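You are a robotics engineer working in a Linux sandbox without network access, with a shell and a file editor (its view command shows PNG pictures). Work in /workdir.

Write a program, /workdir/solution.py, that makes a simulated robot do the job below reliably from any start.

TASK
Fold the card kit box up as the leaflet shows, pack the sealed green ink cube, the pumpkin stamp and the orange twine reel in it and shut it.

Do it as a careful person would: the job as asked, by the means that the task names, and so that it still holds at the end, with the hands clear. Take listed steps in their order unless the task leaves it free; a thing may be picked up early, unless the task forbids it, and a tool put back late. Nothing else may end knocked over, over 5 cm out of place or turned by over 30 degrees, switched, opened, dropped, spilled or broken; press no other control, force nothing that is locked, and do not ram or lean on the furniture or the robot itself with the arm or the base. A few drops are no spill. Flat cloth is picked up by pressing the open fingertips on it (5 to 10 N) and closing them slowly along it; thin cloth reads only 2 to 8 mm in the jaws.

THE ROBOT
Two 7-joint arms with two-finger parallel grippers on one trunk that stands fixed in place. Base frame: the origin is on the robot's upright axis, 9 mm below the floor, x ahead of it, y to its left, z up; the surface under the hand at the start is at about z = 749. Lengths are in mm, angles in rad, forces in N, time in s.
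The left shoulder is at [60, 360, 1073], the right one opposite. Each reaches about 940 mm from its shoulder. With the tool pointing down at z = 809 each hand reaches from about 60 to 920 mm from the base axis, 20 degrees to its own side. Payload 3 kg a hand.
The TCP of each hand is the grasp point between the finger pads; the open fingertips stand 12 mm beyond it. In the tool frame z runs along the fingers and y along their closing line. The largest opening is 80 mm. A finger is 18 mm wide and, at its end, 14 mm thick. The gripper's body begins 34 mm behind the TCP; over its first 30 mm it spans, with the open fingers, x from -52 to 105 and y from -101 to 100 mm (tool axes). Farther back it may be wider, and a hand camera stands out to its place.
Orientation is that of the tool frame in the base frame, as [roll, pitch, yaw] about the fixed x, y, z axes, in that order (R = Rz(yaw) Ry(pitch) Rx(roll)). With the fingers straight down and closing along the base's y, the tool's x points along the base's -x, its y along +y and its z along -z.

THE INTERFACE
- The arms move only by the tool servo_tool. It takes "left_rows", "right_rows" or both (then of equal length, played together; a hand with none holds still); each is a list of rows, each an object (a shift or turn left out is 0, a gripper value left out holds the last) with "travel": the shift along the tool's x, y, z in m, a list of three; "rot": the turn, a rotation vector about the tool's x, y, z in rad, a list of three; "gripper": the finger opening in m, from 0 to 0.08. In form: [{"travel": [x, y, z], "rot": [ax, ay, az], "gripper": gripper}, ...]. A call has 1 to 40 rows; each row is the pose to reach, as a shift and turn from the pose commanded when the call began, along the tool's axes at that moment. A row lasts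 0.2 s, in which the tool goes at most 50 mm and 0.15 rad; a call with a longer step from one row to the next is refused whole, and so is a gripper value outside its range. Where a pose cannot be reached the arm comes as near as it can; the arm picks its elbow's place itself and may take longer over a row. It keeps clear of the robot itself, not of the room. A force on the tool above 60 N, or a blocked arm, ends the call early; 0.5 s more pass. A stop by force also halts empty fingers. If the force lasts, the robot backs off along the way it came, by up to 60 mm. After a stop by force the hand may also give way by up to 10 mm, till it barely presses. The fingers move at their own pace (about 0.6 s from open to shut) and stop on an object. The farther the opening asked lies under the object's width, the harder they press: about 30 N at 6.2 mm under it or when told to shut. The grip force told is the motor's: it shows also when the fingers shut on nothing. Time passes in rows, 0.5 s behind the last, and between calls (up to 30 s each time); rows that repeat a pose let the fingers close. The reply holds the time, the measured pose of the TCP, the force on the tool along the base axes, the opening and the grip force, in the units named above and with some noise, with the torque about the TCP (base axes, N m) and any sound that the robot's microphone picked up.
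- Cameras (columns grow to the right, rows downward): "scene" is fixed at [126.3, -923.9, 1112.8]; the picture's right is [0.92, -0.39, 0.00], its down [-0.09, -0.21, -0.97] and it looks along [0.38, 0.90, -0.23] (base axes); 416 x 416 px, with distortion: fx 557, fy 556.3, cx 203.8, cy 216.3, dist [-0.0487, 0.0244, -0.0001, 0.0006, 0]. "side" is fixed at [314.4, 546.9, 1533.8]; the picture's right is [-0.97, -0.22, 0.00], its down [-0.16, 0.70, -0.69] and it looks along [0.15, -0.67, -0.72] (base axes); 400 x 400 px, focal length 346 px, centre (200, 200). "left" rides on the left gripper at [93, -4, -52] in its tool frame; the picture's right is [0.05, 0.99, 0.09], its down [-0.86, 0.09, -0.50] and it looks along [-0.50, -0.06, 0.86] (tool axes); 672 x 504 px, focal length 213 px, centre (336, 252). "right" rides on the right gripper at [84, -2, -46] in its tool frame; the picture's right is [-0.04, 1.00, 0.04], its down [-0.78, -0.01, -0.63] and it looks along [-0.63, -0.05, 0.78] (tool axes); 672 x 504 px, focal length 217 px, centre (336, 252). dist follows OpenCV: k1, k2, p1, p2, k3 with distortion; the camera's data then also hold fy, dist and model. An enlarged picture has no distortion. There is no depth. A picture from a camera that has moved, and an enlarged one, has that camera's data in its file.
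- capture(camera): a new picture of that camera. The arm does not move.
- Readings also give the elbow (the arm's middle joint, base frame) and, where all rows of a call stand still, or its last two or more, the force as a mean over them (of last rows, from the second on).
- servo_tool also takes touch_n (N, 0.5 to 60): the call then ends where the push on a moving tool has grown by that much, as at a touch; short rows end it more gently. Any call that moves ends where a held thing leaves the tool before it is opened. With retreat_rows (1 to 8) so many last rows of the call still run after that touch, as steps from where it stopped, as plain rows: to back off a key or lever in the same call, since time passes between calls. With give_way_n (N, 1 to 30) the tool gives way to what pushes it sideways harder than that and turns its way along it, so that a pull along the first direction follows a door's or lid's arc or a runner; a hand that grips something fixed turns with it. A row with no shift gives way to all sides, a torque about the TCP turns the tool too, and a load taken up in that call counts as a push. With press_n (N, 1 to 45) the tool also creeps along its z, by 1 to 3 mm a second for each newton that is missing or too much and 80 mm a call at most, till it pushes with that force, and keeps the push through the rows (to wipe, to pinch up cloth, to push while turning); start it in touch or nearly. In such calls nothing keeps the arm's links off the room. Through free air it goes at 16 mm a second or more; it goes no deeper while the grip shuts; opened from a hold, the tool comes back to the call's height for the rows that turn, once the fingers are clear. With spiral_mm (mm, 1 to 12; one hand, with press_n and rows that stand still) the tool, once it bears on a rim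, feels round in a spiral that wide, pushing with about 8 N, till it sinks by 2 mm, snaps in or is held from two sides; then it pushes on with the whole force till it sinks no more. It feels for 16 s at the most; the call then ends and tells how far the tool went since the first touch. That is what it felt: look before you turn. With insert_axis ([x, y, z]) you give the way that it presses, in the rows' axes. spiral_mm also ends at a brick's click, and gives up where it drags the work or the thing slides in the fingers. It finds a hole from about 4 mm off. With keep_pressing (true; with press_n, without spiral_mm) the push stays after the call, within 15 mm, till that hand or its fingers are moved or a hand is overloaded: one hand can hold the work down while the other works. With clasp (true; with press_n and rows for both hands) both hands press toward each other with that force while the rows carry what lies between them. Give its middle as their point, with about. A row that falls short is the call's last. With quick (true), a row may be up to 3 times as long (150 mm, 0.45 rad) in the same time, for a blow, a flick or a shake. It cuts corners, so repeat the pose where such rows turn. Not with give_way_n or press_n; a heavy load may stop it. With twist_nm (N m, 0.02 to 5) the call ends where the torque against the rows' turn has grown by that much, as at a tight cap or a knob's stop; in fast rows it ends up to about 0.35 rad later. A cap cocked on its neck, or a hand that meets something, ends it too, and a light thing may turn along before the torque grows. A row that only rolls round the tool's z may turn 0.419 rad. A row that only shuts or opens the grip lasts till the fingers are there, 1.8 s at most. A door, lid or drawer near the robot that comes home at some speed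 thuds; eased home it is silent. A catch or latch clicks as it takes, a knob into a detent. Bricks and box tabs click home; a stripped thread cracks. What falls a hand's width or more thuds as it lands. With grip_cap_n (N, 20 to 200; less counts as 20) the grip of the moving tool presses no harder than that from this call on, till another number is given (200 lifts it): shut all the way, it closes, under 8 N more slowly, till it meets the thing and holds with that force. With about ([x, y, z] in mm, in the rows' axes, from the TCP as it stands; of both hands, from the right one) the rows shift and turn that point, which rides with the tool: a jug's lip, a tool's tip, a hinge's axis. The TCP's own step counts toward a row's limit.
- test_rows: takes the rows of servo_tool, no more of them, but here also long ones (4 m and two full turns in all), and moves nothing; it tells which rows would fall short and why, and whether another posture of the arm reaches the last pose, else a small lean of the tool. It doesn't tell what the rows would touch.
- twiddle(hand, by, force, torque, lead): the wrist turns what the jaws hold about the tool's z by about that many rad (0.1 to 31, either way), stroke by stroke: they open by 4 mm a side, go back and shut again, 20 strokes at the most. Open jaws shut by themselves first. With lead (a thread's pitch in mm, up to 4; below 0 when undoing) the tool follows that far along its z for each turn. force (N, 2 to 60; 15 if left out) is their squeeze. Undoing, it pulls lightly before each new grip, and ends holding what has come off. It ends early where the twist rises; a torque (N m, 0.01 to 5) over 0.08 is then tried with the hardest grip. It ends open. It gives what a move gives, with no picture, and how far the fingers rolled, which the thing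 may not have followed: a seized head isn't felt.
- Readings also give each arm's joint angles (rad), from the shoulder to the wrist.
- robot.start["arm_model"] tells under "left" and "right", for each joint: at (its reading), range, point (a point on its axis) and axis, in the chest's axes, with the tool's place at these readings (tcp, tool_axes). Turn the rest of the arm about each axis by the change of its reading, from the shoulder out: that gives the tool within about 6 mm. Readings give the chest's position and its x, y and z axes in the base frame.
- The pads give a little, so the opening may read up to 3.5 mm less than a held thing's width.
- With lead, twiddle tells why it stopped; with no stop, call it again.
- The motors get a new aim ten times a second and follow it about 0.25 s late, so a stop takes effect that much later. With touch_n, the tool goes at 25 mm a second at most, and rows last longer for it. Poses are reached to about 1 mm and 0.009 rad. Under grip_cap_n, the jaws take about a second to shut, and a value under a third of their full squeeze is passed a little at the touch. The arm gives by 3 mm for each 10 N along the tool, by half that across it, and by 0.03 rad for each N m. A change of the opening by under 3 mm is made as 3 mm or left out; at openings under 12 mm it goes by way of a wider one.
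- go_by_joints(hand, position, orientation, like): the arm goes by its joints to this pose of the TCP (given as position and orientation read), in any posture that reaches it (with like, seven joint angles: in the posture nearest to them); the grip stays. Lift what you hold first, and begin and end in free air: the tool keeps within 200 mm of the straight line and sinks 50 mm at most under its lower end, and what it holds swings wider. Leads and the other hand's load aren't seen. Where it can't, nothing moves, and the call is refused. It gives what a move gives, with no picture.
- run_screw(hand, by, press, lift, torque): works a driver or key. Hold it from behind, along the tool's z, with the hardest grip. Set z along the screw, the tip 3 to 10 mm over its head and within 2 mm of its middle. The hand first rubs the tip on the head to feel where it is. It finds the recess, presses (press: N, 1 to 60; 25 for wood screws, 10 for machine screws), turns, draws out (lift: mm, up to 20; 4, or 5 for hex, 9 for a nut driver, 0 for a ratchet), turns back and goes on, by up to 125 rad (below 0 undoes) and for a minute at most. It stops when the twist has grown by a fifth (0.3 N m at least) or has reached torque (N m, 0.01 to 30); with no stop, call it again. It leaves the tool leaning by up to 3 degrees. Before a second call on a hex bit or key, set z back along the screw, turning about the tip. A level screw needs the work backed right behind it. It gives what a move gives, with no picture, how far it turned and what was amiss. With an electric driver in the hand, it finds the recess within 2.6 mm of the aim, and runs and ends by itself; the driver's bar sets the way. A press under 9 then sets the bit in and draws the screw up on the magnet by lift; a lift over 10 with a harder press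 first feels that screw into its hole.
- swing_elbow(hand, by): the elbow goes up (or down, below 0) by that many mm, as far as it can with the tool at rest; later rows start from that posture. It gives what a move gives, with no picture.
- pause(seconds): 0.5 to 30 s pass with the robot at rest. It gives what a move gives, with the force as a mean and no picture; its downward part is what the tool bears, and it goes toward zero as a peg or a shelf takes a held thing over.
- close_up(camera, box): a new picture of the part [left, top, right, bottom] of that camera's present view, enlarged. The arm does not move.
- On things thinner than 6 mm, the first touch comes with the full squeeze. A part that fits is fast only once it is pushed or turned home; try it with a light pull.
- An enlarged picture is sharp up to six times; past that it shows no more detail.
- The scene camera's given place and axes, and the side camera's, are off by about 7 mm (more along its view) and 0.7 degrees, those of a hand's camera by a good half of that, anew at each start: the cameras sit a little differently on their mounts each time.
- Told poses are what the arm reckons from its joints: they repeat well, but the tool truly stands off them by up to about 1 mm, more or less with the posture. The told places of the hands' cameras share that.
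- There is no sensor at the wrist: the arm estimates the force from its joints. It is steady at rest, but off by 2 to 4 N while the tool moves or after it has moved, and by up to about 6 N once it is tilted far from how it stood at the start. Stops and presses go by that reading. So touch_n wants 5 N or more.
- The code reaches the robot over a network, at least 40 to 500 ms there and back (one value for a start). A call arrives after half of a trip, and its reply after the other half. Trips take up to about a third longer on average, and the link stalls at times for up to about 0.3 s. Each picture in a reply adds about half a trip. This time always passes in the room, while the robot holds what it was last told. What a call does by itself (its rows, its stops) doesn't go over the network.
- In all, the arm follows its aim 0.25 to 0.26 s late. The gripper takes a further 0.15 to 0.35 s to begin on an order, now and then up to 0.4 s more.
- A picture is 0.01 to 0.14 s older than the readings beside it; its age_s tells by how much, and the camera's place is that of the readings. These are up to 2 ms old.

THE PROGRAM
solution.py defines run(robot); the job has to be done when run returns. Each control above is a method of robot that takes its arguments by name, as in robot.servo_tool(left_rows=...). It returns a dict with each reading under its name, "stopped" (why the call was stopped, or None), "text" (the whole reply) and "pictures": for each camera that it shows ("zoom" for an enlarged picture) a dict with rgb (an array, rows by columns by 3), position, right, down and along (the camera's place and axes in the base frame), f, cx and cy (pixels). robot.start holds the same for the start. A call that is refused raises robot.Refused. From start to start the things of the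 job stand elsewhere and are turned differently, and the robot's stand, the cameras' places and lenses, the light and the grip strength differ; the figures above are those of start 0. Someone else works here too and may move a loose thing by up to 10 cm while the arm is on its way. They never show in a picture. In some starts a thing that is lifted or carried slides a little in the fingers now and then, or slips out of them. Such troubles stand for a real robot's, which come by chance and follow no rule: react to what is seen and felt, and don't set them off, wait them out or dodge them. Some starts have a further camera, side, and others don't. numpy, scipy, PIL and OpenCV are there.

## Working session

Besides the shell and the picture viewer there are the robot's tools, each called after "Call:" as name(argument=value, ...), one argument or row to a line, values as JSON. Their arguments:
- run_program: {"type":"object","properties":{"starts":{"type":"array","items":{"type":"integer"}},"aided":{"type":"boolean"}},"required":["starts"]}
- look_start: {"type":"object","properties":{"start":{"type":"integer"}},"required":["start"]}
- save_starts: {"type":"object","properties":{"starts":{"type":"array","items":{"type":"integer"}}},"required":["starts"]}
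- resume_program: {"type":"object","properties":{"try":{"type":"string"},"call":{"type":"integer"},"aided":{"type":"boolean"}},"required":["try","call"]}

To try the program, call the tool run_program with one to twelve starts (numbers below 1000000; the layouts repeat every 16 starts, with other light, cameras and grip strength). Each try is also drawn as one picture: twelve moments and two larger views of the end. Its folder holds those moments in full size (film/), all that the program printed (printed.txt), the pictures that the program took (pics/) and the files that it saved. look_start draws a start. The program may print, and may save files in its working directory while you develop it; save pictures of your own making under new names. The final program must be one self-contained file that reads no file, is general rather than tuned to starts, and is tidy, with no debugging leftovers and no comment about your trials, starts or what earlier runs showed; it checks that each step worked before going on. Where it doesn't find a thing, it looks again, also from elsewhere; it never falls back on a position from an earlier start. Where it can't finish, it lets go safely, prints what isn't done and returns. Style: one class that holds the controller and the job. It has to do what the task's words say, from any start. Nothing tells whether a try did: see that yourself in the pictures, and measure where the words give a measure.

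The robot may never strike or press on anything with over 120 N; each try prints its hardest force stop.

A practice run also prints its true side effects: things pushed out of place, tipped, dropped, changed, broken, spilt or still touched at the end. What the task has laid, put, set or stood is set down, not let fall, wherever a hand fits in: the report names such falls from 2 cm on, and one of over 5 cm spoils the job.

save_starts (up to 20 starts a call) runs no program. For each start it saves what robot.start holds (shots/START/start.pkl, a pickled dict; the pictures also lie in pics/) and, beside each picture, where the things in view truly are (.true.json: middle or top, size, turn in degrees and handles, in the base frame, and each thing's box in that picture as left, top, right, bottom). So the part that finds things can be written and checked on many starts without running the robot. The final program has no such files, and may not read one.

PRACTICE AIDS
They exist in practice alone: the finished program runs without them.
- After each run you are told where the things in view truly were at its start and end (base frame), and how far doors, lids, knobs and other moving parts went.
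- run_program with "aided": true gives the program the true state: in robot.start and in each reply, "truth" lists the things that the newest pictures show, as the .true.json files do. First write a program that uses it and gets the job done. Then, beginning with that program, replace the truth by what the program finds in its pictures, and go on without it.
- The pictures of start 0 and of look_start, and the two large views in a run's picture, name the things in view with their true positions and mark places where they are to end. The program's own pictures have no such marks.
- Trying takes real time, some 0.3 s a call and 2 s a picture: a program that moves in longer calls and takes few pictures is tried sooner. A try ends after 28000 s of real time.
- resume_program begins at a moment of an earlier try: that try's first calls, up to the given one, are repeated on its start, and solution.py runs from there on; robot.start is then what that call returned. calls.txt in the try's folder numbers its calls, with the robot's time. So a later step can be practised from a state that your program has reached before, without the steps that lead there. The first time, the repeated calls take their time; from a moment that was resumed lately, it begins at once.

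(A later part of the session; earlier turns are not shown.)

View /workdir/tmp/m0.png

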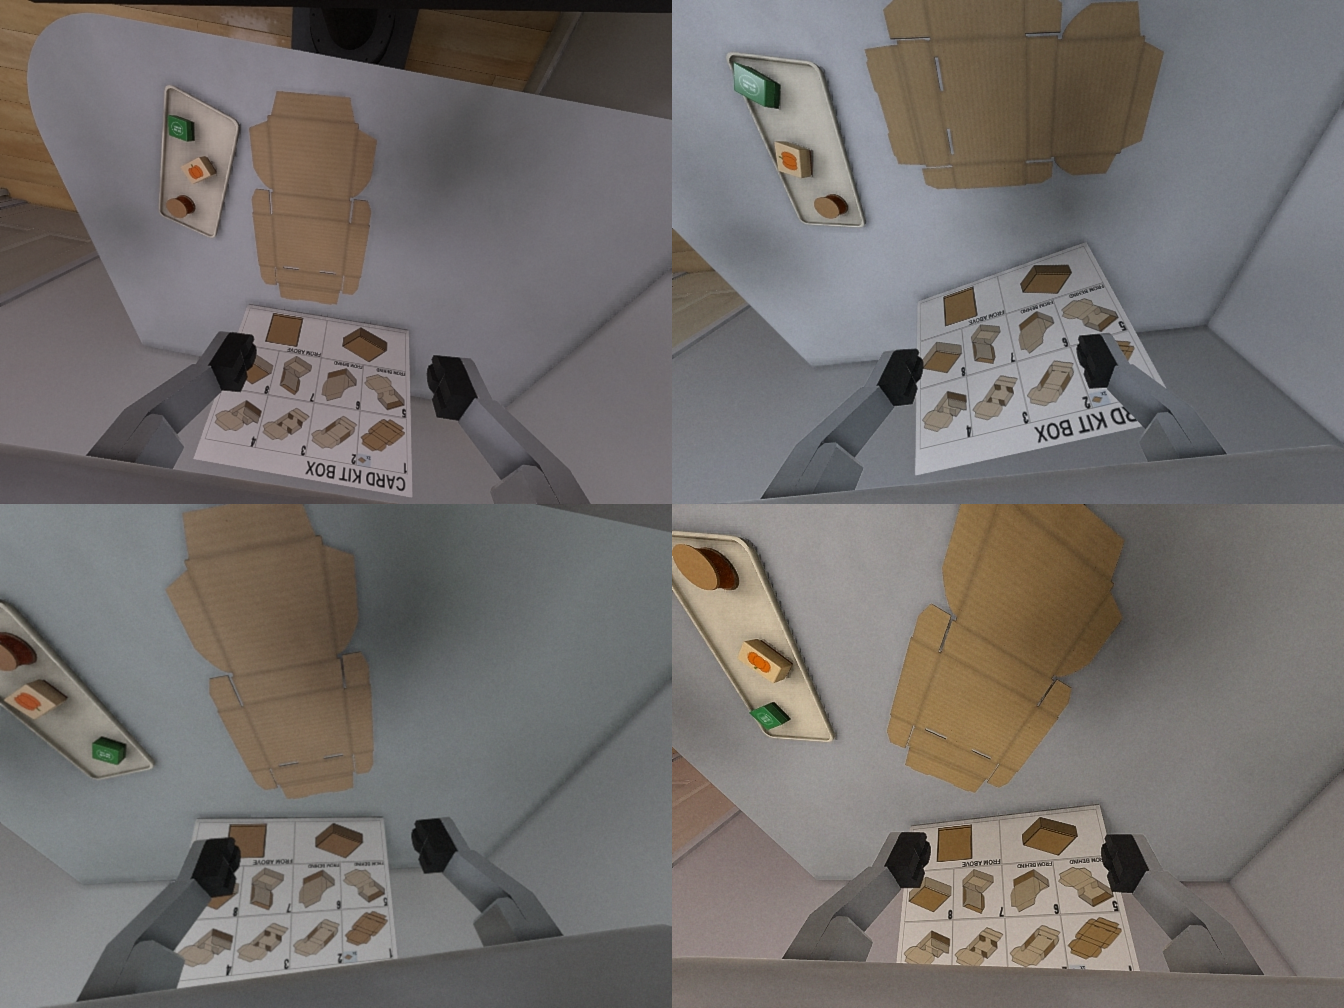

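View /workdir/tmp/m1.png

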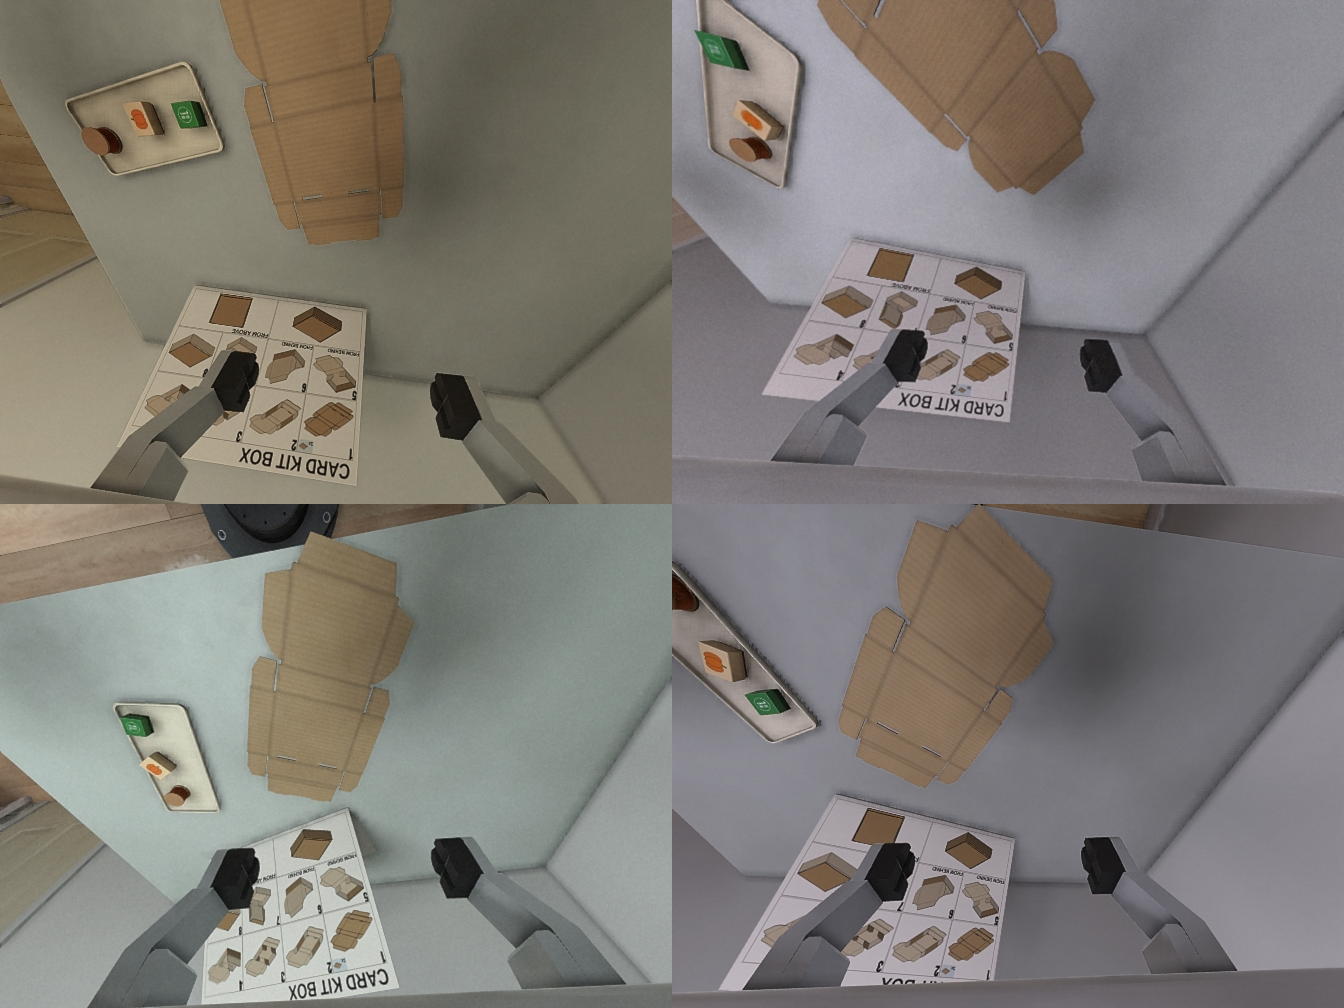

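View /workdir/tmp/m2.png

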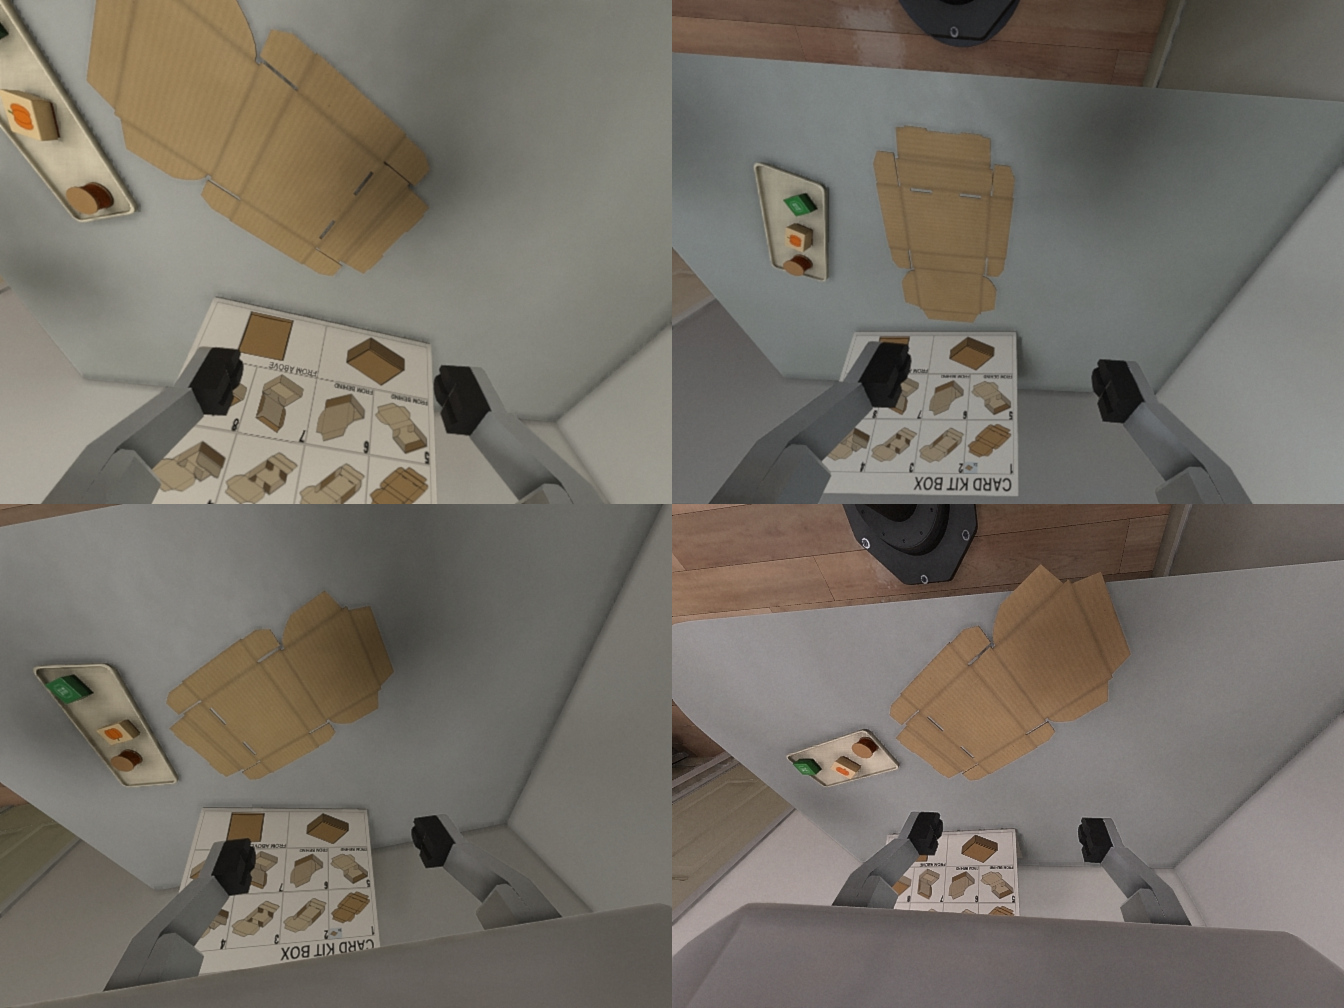

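View /workdir/tmp/m3.png

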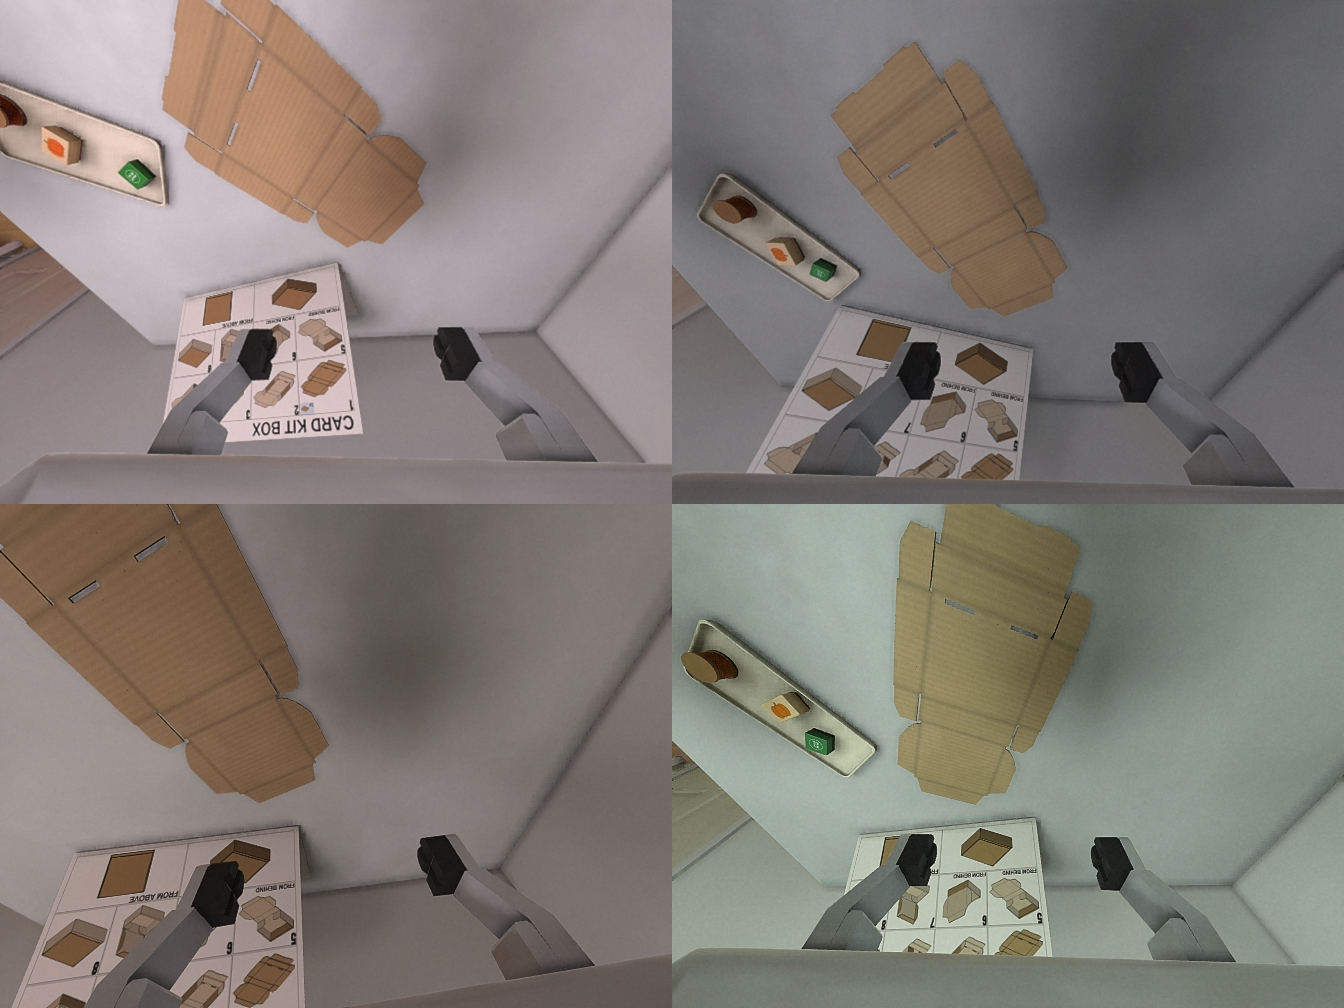

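```bash
cd /workdir; cat > solution.py <<'E'
import numpy as np, json, pickle
from scipy.spatial.transform import Rotation as Rot
def run(robot):
    s=robot.start
    print(json.dumps(s.get('truth')))
    def go(p,R,st):
        p0=np.array(st['left_position']);R0=Rot.from_euler('xyz',st['left_orientation'])
        d=R0.inv().apply(np.array(p)-p0)/1000; rv=(R0.inv()*R).as_rotvec()
        n=int(max(np.linalg.norm(d)/0.04,np.linalg.norm(rv)/0.13))+1
        r=robot.servo_tool(left_rows=[dict(travel=list(d*(i+1)/n),rot=list(rv*(i+1)/n)) for i in range(n)])
        print(r['text']); print(r.keys(), r['pictures'].keys())
        return r
    R=Rot.from_euler('y',-0.45)*Rot.from_euler('xyz',[np.pi,0,np.pi])
    r=go([600,-20,1020],R,s)
    print(json.dumps(r.get('truth')))
    for b in ([200,130,470,340],):
        q=robot.close_up(camera='left',box=b)
        print(q['text'])
    r=robot.capture(camera='left'); print(r['text'])
    print(json.dumps(r.get('truth')))
E
```

```text
(no output)
```

Call:
run_program(
  starts=[0],
  aided=true,
)

```text
start 0: the program ran to its end; ended at 2 s after 3 calls; force stops 0; side effects: none; picture: runs/002_start0/film.png
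truly, at the start (base frame, mm): card kit box middle [541.0, -25.0, 750.0], turned 88.0 degrees; sealed green ink cube middle [331.0, -232.0, 762.0], turned -106.0 degrees; card kit box inside top [539.0, -25.0, 752.0], turned 88.0 degrees; pumpkin stamp middle [395.0, -218.0, 765.0], turned 114.0 degrees; orange twine reel middle [465.0, -275.0, 766.0], turned -67.0 degrees; card kit box right lid wing middle [372.0, 68.0, 750.0], turned to 0.0 degrees (shut 90.0, open 0.0); card kit box right back ear middle [458.0, 75.0, 750.0], turned to 0.0 degrees (shut 90.0, open 0.0); card kit box lid middle [372.0, -19.0, 750.0], turned to -0.0 degrees (shut 90.0, open 0.0); card kit box back wall middle [454.0, -22.0, 750.0], turned to -0.0 degrees (shut 90.0, open 0.0); card kit box lid flap middle [294.0, -16.0, 750.0], turned to 0.0 degrees (shut 90.0, open 0.0); card kit box right side middle [544.0, 72.0, 750.0], turned to 0.0 degrees (shut 90.0, open 0.0); card kit box left lid wing middle [366.0, -106.0, 750.0], turned to 0.0 degrees (shut 90.0, open 0.0); card kit box left back ear middle [450.0, -119.0, 750.0], turned to 0.0 degrees (shut 90.0, open 0.0); kit goods tray middle [404.0, -236.0, 754.0], turned 66.0 degrees; card kit box left side middle [537.0, -123.0, 750.0], turned to 0.0 degrees (shut 90.0, open 0.0); card kit box right front ear middle [633.0, 68.0, 750.0], turned to -0.0 degrees (shut 90.0, open 0.0)
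truly, at the end (base frame, mm): card kit box middle [541.0, -25.0, 750.0], turned 88.0 degrees; sealed green ink cube middle [331.0, -232.0, 762.0], turned -106.0 degrees; card kit box inside top [539.0, -25.0, 752.0], turned 88.0 degrees; pumpkin stamp middle [395.0, -218.0, 765.0], turned 114.0 degrees; orange twine reel middle [465.0, -275.0, 766.0], turned -67.0 degrees; card kit box front wall middle [628.0, -29.0, 750.0], turned to -0.0 degrees (shut 90.0, open 0.0); card kit box wall top middle [652.0, -30.0, 750.0], turned to -0.0 degrees (shut 90.0, open 0.0); card kit box inner wall middle [675.0, -31.0, 750.0], turned to 0.0 degrees (shut 90.0, open 0.0); card kit box right front ear middle [633.0, 68.0, 750.0], turned to -0.0 degrees (shut 90.0, open 0.0); card kit box right side middle [544.0, 72.0, 750.0], turned to 0.0 degrees (shut 90.0, open 0.0); card kit box left front ear middle [626.0, -126.0, 750.0], turned to -0.0 degrees (shut 90.0, open 0.0); card kit box left side middle [537.0, -123.0, 750.0], turned to 0.0 degrees (shut 90.0, open 0.0); kit box leaflet middle [838.0, 10.0, 881.0], turned -95.0 degrees; card kit box back wall middle [454.0, -22.0, 750.0], turned to -0.0 degrees (shut 90.0, open 0.0); card kit box right back ear middle [458.0, 75.0, 750.0], turned to 0.0 degrees (shut 90.0, open 0.0); card kit box left back ear middle [450.0, -119.0, 750.0], turned to 0.0 degrees (shut 90.0, open 0.0)
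truly, parts that move: card kit box right lid wing turns from 90 (shut) to 0 (open) degrees: 0 at the start, 0 to 0 on the way, 0 at the end; card kit box right back ear turns from 90 (shut) to 0 (open) degrees: 0 at the start, 0 to 0 on the way, 0 at the end; card kit box lid turns from 90 (shut) to 0 (open) degrees: -0 at the start, -0 to -0 on the way, -0 at the end; card kit box back wall turns from 90 (shut) to 0 (open) degrees: -0 at the start, -0 to -0 on the way, -0 at the end; card kit box lid flap turns from 90 (shut) to 0 (open) degrees: 0 at the start, 0 to 0 on the way, 0 at the end; card kit box right side turns from 90 (shut) to 0 (open) degrees: 0 at the start, 0 to 0 on the way, 0 at the end; card kit box left lid wing turns from 90 (shut) to 0 (open) degrees: 0 at the start, 0 to 0 on the way, 0 at the end; card kit box left back ear turns from 90 (shut) to 0 (open) degrees: 0 at the start, 0 to 0 on the way, 0 at the end
w": 88.0}, {"name": "pumpkin stamp", "centre": [395.0, -218.0, 765.0], "size": [44.0, 32.0, 24.0], "yaw": 114.0, "tilt": 0, "foot_top_z": [753.0, 777.0]}, {"name": "orange twine reel", "centre": [465.0, -275.0, 766.0], "size": [38.0, 38.0, 26.0], "yaw": -67.0, "tilt": 0, "foot_top_z": [753.0, 779.0]}, {"name": "card kit box front wall", "centre": [628.0, -29.0, 750.0], "moves": "turns", "axis": [-0.04, -1.0, 0.0], "pivot": [607.0, -28.0, 750.0], "now": -0.0, "shut_open": [90.0, 0.0]}, {"name": "card kit box wall top", "centre": [652.0, -30.0, 750.0], "moves": "turns", "axis": [-0.04, -1.0, 0.0], "pivot": [648.0, -30.0, 750.0], "now": -0.0, "shut_open": [90.0, 0.0]}, {"name": "card kit box inner wall", "centre": [675.0, -31.0, 750.0], "handles": [[687.0, -31.0, 750.0]], "moves": "turns", "axis": [-0.04, -1.0, 0.0], "pivot": [655.0, -30.0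, 750.0], "now": 0.0, "shut_open": [90.0, 0.0]}, {"name": "card kit box right front ear", "centre": [633.0, 68.0, 750.0], "handles": [[653.0, 63.0, 750.0]], "moves": "turns", "axis": [-0.04, -1.0, 0.0], "pivot": [608.0, 70.0, 750.0], "now": -0.0, "shut_open": [90.0, 0.0]}, {"name": "card kit box right side", "centre": [544.0, 72.0, 750.0], "moves": "turns", "axis": [1.0, -0.04, 0.0], "pivot": [544.0, 51.0, 750.0], "now": 0.0, "shut_open": [90.0, 0.0]}, {"name": "card kit box left front ear", "centre": [626.0, -126.0, 750.0], "handles": [[646.0, -118.0, 750.0]], "moves": "turns", "axis": [-0.04, -1.0, 0.0], "pivot": [600.0, -126.0, 750.0], "now": -0.0, "shut_open": [90.0, 0.0]}, {"name": "card kit box left side", "centre": [537.0, -123.0, 750.0], "moves": "turns", "axis": [-1.0, 0.04, 0.0], "pivot": [538.0, -102.0, 750.0], "now": 0.0, "shut_open": [90.0, 0.0]}, {"name": "kit box leaflet", "centre": [838.0, 10.0, 881.0], "size": [420.0, 193.0, 265.0], "yaw": -95.0, "tilt": 0, "foot_top_z": [749.0, 1014.0]}, {"name": "card kit box back wall", "centre": [454.0, -22.0, 750.0], "moves": "turns", "axis": [0.04, 1.0, 0.0], "pivot": [474.0, -23.0, 750.0], "now": -0.0, "shut_open": [90.0, 0.0]}, {"name": "card kit box right back ear", "centre": [458.0, 75.0, 750.0], "handles": [[441.0, 71.0, 750.0]], "moves": "turns", "axis": [0.04, 1.0, 0.0], "pivot": [481.0, 75.0, 750.0], "now": 0.0, "shut_open": [90.0, 0.0]}, {"name": "card kit box left back ear", "centre": [450.0, -119.0, 750.0], "handles": [[434.0, -110.0, 750.0]], "moves": "turns", "axis": [0.04, 1.0, 0.0], "pivot": [474.0, -121.0, 750.0], "now": 0.0, "shut_open": [90.0, 0.0]}]
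```

```bash
cd /workdir; ls -R runs; cut -c1-600 runs/002_start0/printed.txt; cat runs/002_start0/calls.txt | cut -c1-300
```

```text
runs:
002_start0

runs/002_start0:
calls.txt
film
film.png
pics
printed.txt
solution.py

runs/002_start0/film:
00_0s.png
01_0s.png
02_0s.png
03_0s.png
04_0s.png
05_0s.png
06_2s.png
07_2s.png
08_2s.png
09_2s.png
10_2s.png
11_2s.png

runs/002_start0/pics:
000_left.json
000_left.png
000_right.json
000_right.png
000_scene.json
000_scene.png
000_side.json
000_side.png
002_zoom.json
002_zoom.png
003_left.json
003_left.png
[{"name": "card kit box", "centre": [541.0, -25.0, 750.0], "size": [153.0, 133.0, 3.0], "yaw": 88.0, "tilt": 0, "foot_top_z": [749.0, 752.0]}, {"name": "sealed green ink cube", "centre": [331.0, -232.0, 762.0], "size": [30.0, 30.0, 20.0], "yaw": -106.0, "tilt": 0, "foot_top_z": [753.0, 772.0]}, {"name": "card kit box inside", "top": [539.0, -25.0, 752.0], "size": [126.0, 96.0], "yaw": 88.0}, {"name": "pumpkin stamp", "centre": [395.0, -218.0, 765.0], "size": [44.0, 32.0, 24.0], "yaw": 114.0, "tilt": 0, "foot_top_z": [753.0, 777.0]}, {"name": "orange twine reel", "centre": [465.0, -275.0, 766.0
t: 1.8
left_position: [599.7, -20.0, 1020.3]
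left_orientation: [3.141, 0.448, 3.14]
left_wrist_force: [0.1, -0.2, -0.5]
left_wrist_torque: [0.0, -0.24, -0.02]
left_finger_gap: 80.0
left_gripper_force: 0.0
left_joint angles: [0.518, 0.25, 0.131, 1.988, -0.536, 0.604, 1.037]
left_elbow: [191.0, 272.9, 1359.1]
right_position: [523.1, -416.1, 1083.5]
right_orientation: [-3.141, 0.0, 3.14]
right_wrist_force: [-2.3, -1.0, 0.5]
right_wrist_torque: [0.01, -0.11, -0.06]
right_finger_gap: 80.0
right_gripper_force: 0.1
right_joint angles: [-0.113, -0.25, -0.007, 2.314, -0.002, 1.079, -0.117]
right_elbow: [62.0, -360.9, 1399.9]
left joints allow a turn about the tool's z of: [4.887, -1.047]
chest position: [-0.3, -0.0, 1073.0]
chest axes: [[1.0, 0.0, 0.0003], [0.0, 1.0, 0.0], [-0.0003, 0.0, 1.0]]
dict_keys(['stopped', 'text', 't', 'left_position', 'left_orientation', 'left_wrist_force', 'left_wrist_torque', 'left_finger_gap', 'left_gripper_force', 'left_joint angles', 'left_elbow', 'right_position', 'right_orientation', 'right_wrist_force', 'right_wrist_torque', 'right_finger_gap', 'right_gripper_force', 'right_joint angles', 'right_elbow', "left joints allow a turn about the tool's z of", 'chest position', 'chest axes', 'truth', 'pictures']) dict_keys([])
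[{"name": "card kit box", "centre": [541.0, -25.0, 750.0], "size": [153.0, 133.0, 3.0], "yaw": 88.0, "tilt": 0, "foot_top_z": [749.0, 752.0]}, {"name": "sealed green ink cube", "centre": [331.0, -232.0, 762.0], "size": [30.0, 30.0, 20.0], "yaw": -106.0, "tilt": 0, "foot_top_z": [753.0, 772.0]}, {"name": "card kit box inside", "top": [539.0, -25.0, 752.0], "size": [126.0, 96.0], "yaw": 88.0}, {"name": "pumpkin stamp", "centre": [395.0, -218.0, 765.0], "size": [44.0, 32.0, 24.0], "yaw": 114.0, "tilt": 0, "foot_top_z": [753.0, 777.0]}, {"name": "orange twine reel", "centre": [465.0, -275.0, 766.0
2.40 times; it has an f, cx and cy of its own
taken
[{"name": "card kit box", "centre": [541.0, -25.0, 750.0], "size": [153.0, 133.0, 3.0], "yaw": 88.0, "tilt": 0, "foot_top_z": [749.0, 752.0]}, {"name": "sealed green ink cube", "centre": [331.0, -232.0, 762.0], "size": [30.0, 30.0, 20.0], "yaw": -106.0, "tilt": 0, "foot_top_z": [753.0, 772.0]}, {"name": "card kit box inside", "top": [539.0, -25.0, 752.0], "size": [126.0, 96.0], "yaw": 88.0}, {"name": "pumpkin stamp", "centre": [395.0, -218.0, 765.0], "size": [44.0, 32.0, 24.0], "yaw": 114.0, "tilt": 0, "foot_top_z": [753.0, 777.0]}, {"name": "orange twine reel", "centre": [465.0, -275.0, 766.0
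1 1.8 s servo_tool
2 1.8 s close_up
3 1.9 s capture
```

View /workdir/runs/002_start0/film.png

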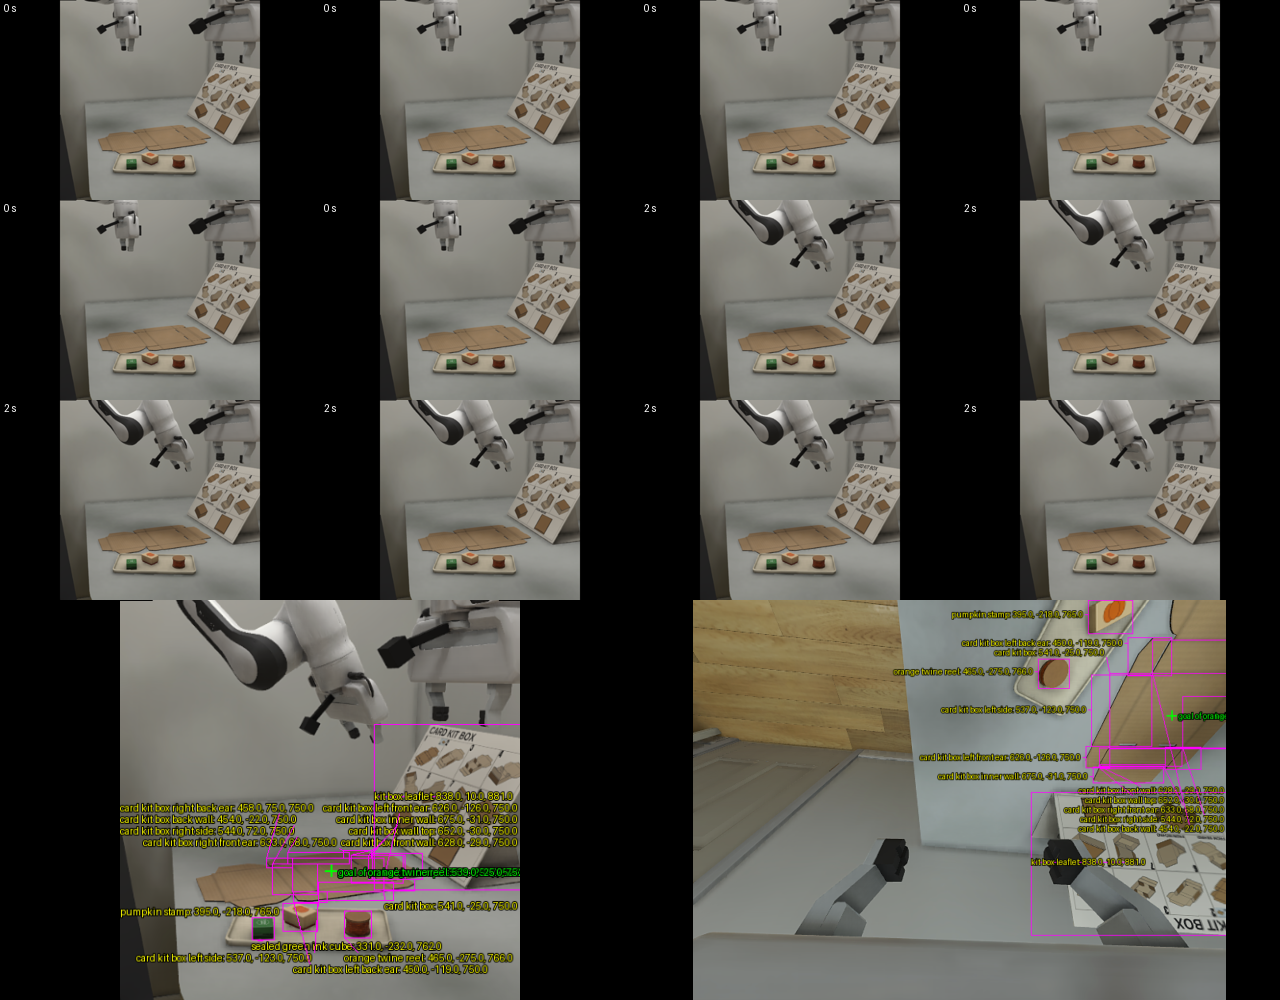

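```bash
cd /workdir; python3 -c "
import cv2,numpy as np
a=cv2.imread('runs/002_start0/pics/002_zoom.png');b=cv2.imread('runs/002_start0/pics/003_left.png');print(a.shape,b.shape)
a=cv2.resize(a,(int(a.shape[1]*504/a.shape[0]),504))
cv2.imwrite('tmp/a.png',np.hstack([a[::-1,::-1],b]))"
```

```text
(504, 672, 3) (504, 672, 3)
```

View /workdir/tmp/a.png

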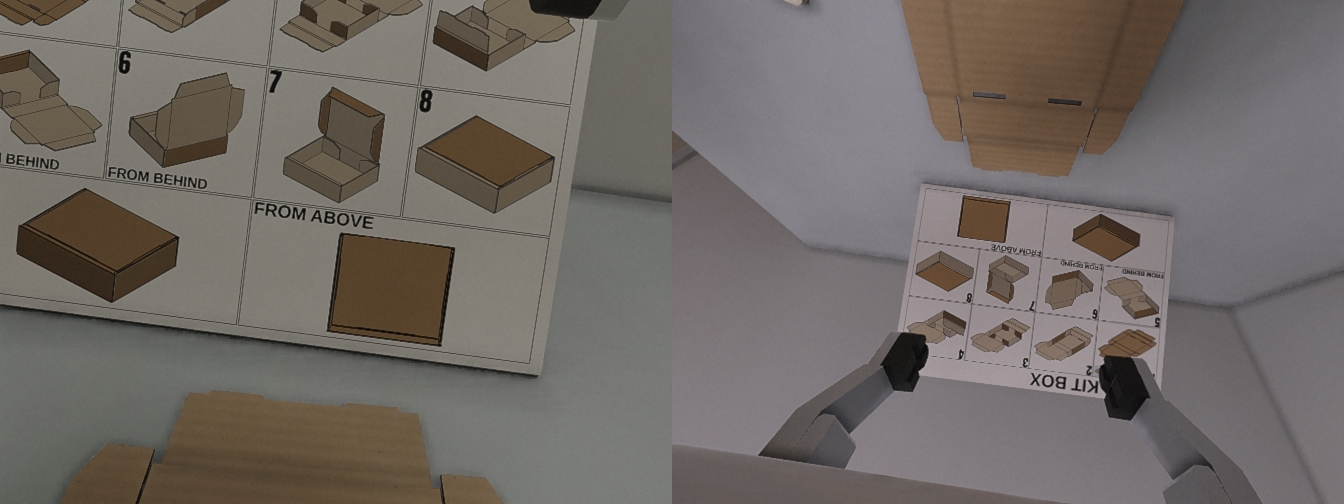

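```bash
cd /workdir; cat > solution.py <<'E'
import numpy as np, json, pickle
from scipy.spatial.transform import Rotation as Rot
def run(robot):
    s=robot.start
    def go(p,R,st):
        p0=np.array(st['left_position']);R0=Rot.from_euler('xyz',st['left_orientation'])
        d=R0.inv().apply(np.array(p)-p0)/1000; rv=(R0.inv()*R).as_rotvec()
        n=int(max(np.linalg.norm(d)/0.04,np.linalg.norm(rv)/0.13))+1
        r=robot.servo_tool(left_rows=[dict(travel=list(d*(i+1)/n),rot=list(rv*(i+1)/n)) for i in range(n)])
        return r
    D=Rot.from_euler('xyz',[np.pi,0,np.pi])
    R=Rot.from_euler('y',-0.75)*D
    r=go([600,0,1040],R,s)
    p=robot.capture(camera='left')['pictures']['left']
    def proj(X):
        d=np.array(X)-p['position']; z=d@p['along']
        return np.array([p['cx']+p['f']*(d@p['right'])/z,p['cy']+p['f']*(d@p['down'])/z])
    for X in ([870,110,930],[860,-90,930],[835,110,860],[825,-90,860]):
        c=proj(X)
        robot.close_up(camera='left',box=[int(c[0]-76),int(c[1]-57),int(c[0]+76),int(c[1]+57)])
    R=Rot.from_euler('y',0.5)*D
    r=go([540,-20,1000],R,r)
    p=robot.capture(camera='left')['pictures']['left']
    for X in ([630,40,750],[630,-90,750],[480,40,750],[480,-90,750],[340,40,750],[340,-90,750]):
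        c=proj(X)
        robot.close_up(camera='left',box=[int(c[0]-92),int(c[1]-69),int(c[0]+92),int(c[1]+69)])
    robot.close_up(camera='scene',box=[70,240,190,360])
    robot.close_up(camera='scene',box=[190,230,310,350])
E
```

```text
(no output)
```

Call:
run_program(
  starts=[0],
)

```text
start 0: the program ran to its end; ended at 6 s after 16 calls; force stops 0; side effects: none; picture: runs/003_start0/film.png
truly, at the start (base frame, mm): card kit box middle [541.0, -25.0, 750.0], turned 88.0 degrees; sealed green ink cube middle [331.0, -232.0, 762.0], turned -106.0 degrees; card kit box inside top [539.0, -25.0, 752.0], turned 88.0 degrees; pumpkin stamp middle [395.0, -218.0, 765.0], turned 114.0 degrees; orange twine reel middle [465.0, -275.0, 766.0], turned -67.0 degrees; card kit box right lid wing middle [372.0, 68.0, 750.0], turned to 0.0 degrees (shut 90.0, open 0.0); card kit box right back ear middle [458.0, 75.0, 750.0], turned to 0.0 degrees (shut 90.0, open 0.0); card kit box lid middle [372.0, -19.0, 750.0], turned to -0.0 degrees (shut 90.0, open 0.0); card kit box back wall middle [454.0, -22.0, 750.0], turned to -0.0 degrees (shut 90.0, open 0.0); card kit box lid flap middle [294.0, -16.0, 750.0], turned to 0.0 degrees (shut 90.0, open 0.0); card kit box right side middle [544.0, 72.0, 750.0], turned to 0.0 degrees (shut 90.0, open 0.0); card kit box left lid wing middle [366.0, -106.0, 750.0], turned to 0.0 degrees (shut 90.0, open 0.0); card kit box left back ear middle [450.0, -119.0, 750.0], turned to 0.0 degrees (shut 90.0, open 0.0); kit goods tray middle [404.0, -236.0, 754.0], turned 66.0 degrees; card kit box left side middle [537.0, -123.0, 750.0], turned to 0.0 degrees (shut 90.0, open 0.0); card kit box right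 front ear middle [633.0, 68.0, 750.0], turned to -0.0 degrees (shut 90.0, open 0.0)
truly, at the end (base frame, mm): card kit box middle [541.0, -25.0, 750.0], turned 88.0 degrees; sealed green ink cube middle [331.0, -232.0, 762.0], turned -106.0 degrees; card kit box inside top [539.0, -25.0, 752.0], turned 88.0 degrees; pumpkin stamp middle [395.0, -218.0, 765.0], turned 114.0 degrees; orange twine reel middle [465.0, -275.0, 766.0], turned -67.0 degrees; card kit box back wall middle [454.0, -22.0, 750.0], turned to -0.0 degrees (shut 90.0, open 0.0); card kit box front wall middle [628.0, -29.0, 750.0], turned to -0.0 degrees (shut 90.0, open 0.0); card kit box right side middle [544.0, 72.0, 750.0], turned to 0.0 degrees (shut 90.0, open 0.0); card kit box left side middle [537.0, -123.0, 750.0], turned to 0.0 degrees (shut 90.0, open 0.0); card kit box wall top middle [652.0, -30.0, 750.0], turned to -0.0 degrees (shut 90.0, open 0.0); card kit box right back ear middle [458.0, 75.0, 750.0], turned to 0.0 degrees (shut 90.0, open 0.0); card kit box right front ear middle [633.0, 68.0, 750.0], turned to -0.0 degrees (shut 90.0, open 0.0); card kit box left back ear middle [450.0, -119.0, 750.0], turned to 0.0 degrees (shut 90.0, open 0.0); card kit box inner wall middle [675.0, -31.0, 750.0], turned to 0.0 degrees (shut 90.0, open 0.0); card kit box left front ear middle [626.0, -126.0, 750.0], turned to -0.0 degrees (shut 90.0, open 0.0); card kit box lid middle [372.0, -19.0, 750.0], turned to -0.0 degrees (shut 90.0, open 0.0)
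truly, parts that move: card kit box right lid wing turns from 90 (shut) to 0 (open) degrees: 0 at the start, 0 to 0 on the way, 0 at the end; card kit box right back ear turns from 90 (shut) to 0 (open) degrees: 0 at the start, 0 to 0 on the way, 0 at the end; card kit box lid turns from 90 (shut) to 0 (open) degrees: -0 at the start, -0 to -0 on the way, -0 at the end; card kit box back wall turns from 90 (shut) to 0 (open) degrees: -0 at the start, -0 to -0 on the way, -0 at the end; card kit box lid flap turns from 90 (shut) to 0 (open) degrees: 0 at the start, 0 to 0 on the way, 0 at the end; card kit box right side turns from 90 (shut) to 0 (open) degrees: 0 at the start, 0 to 0 on the way, 0 at the end; card kit box left lid wing turns from 90 (shut) to 0 (open) degrees: 0 at the start, 0 to 0 on the way, 0 at the end; card kit box left back ear turns from 90 (shut) to 0 (open) degrees: 0 at the start, 0 to 0 on the way, 0 at the end
```

```bash
cd /workdir; ls runs/003_start0/pics/*.png; cat > tmp/mont.py <<'E'
import sys,cv2,numpy as np
def mont(fs,cols=2,h=504,flip=False,out='tmp/a.png'):
    ims=[]
    for f in fs:
        a=cv2.imread(f) if isinstance(f,str) else f
        a=cv2.resize(a,(int(a.shape[1]*h/a.shape[0]),h),interpolation=cv2.INTER_AREA if a.shape[0]>h else cv2.INTER_CUBIC)
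        if flip:a=a[::-1,::-1].copy()
        if isinstance(f,str): cv2.putText(a,f.split('/')[-1][:-4],(3,14),0,0.5,(0,255,255),1)
        ims.append(a)
    w=max(a.shape[1] for a in ims)
    ims=[np.pad(a,((0,0),(0,w-a.shape[1]),(0,0))) for a in ims]
    while len(ims)%cols: ims.append(ims[0]*0)
    cv2.imwrite(out,np.vstack([np.hstack(ims[i:i+cols]) for i in range(0,len(ims),cols)]))
if __name__=='__main__':
    mont(sys.argv[4:],int(sys.argv[1]),int(sys.argv[2]),int(sys.argv[3]))
E
python3 tmp/mont.py 2 504 1 runs/003_start0/pics/00[3456]_zoom.png; cp tmp/a.png tmp/b.png;  python3 tmp/mont.py 2 504 1 runs/003_start0/pics/009_zoom.png runs/003_start0/pics/01[01234]_zoom.png
```

```text
runs/003_start0/pics/000_left.png
runs/003_start0/pics/000_right.png
runs/003_start0/pics/000_scene.png
runs/003_start0/pics/000_side.png
runs/003_start0/pics/002_left.png
runs/003_start0/pics/003_zoom.png
runs/003_start0/pics/004_zoom.png
runs/003_start0/pics/005_zoom.png
runs/003_start0/pics/006_zoom.png
runs/003_start0/pics/009_left.png
runs/003_start0/pics/010_zoom.png
runs/003_start0/pics/011_zoom.png
runs/003_start0/pics/012_zoom.png
runs/003_start0/pics/013_zoom.png
runs/003_start0/pics/014_zoom.png
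runs/003_start0/pics/015_zoom.png
runs/003_start0/pics/016_zoom.png
runs/003_start0/pics/017_zoom.png[ WARN:0@0.007] global loadsave.cpp:275 findDecoder imread_('runs/003_start0/pics/009_zoom.png'): can't open/read file: check file path/integrity
Traceback (most recent call last):
  File "/workdir/tmp/mont.py", line 15, in <module>
    mont(sys.argv[4:],int(sys.argv[1]),int(sys.argv[2]),int(sys.argv[3]))
    ~~~~^^^^^^^^^^^^^^^^^^^^^^^^^^^^^^^^^^^^^^^^^^^^^^^^^^^^^^^^^^^^^^^^^
  File "/workdir/tmp/mont.py", line 6, in mont
    a=cv2.resize(a,(int(a.shape[1]*h/a.shape[0]),h),interpolation=cv2.INTER_AREA if a.shape[0]>h else cv2.INTER_CUBIC)
                        ^^^^^^^
AttributeError: 'NoneType' object has no attribute 'shape'
```

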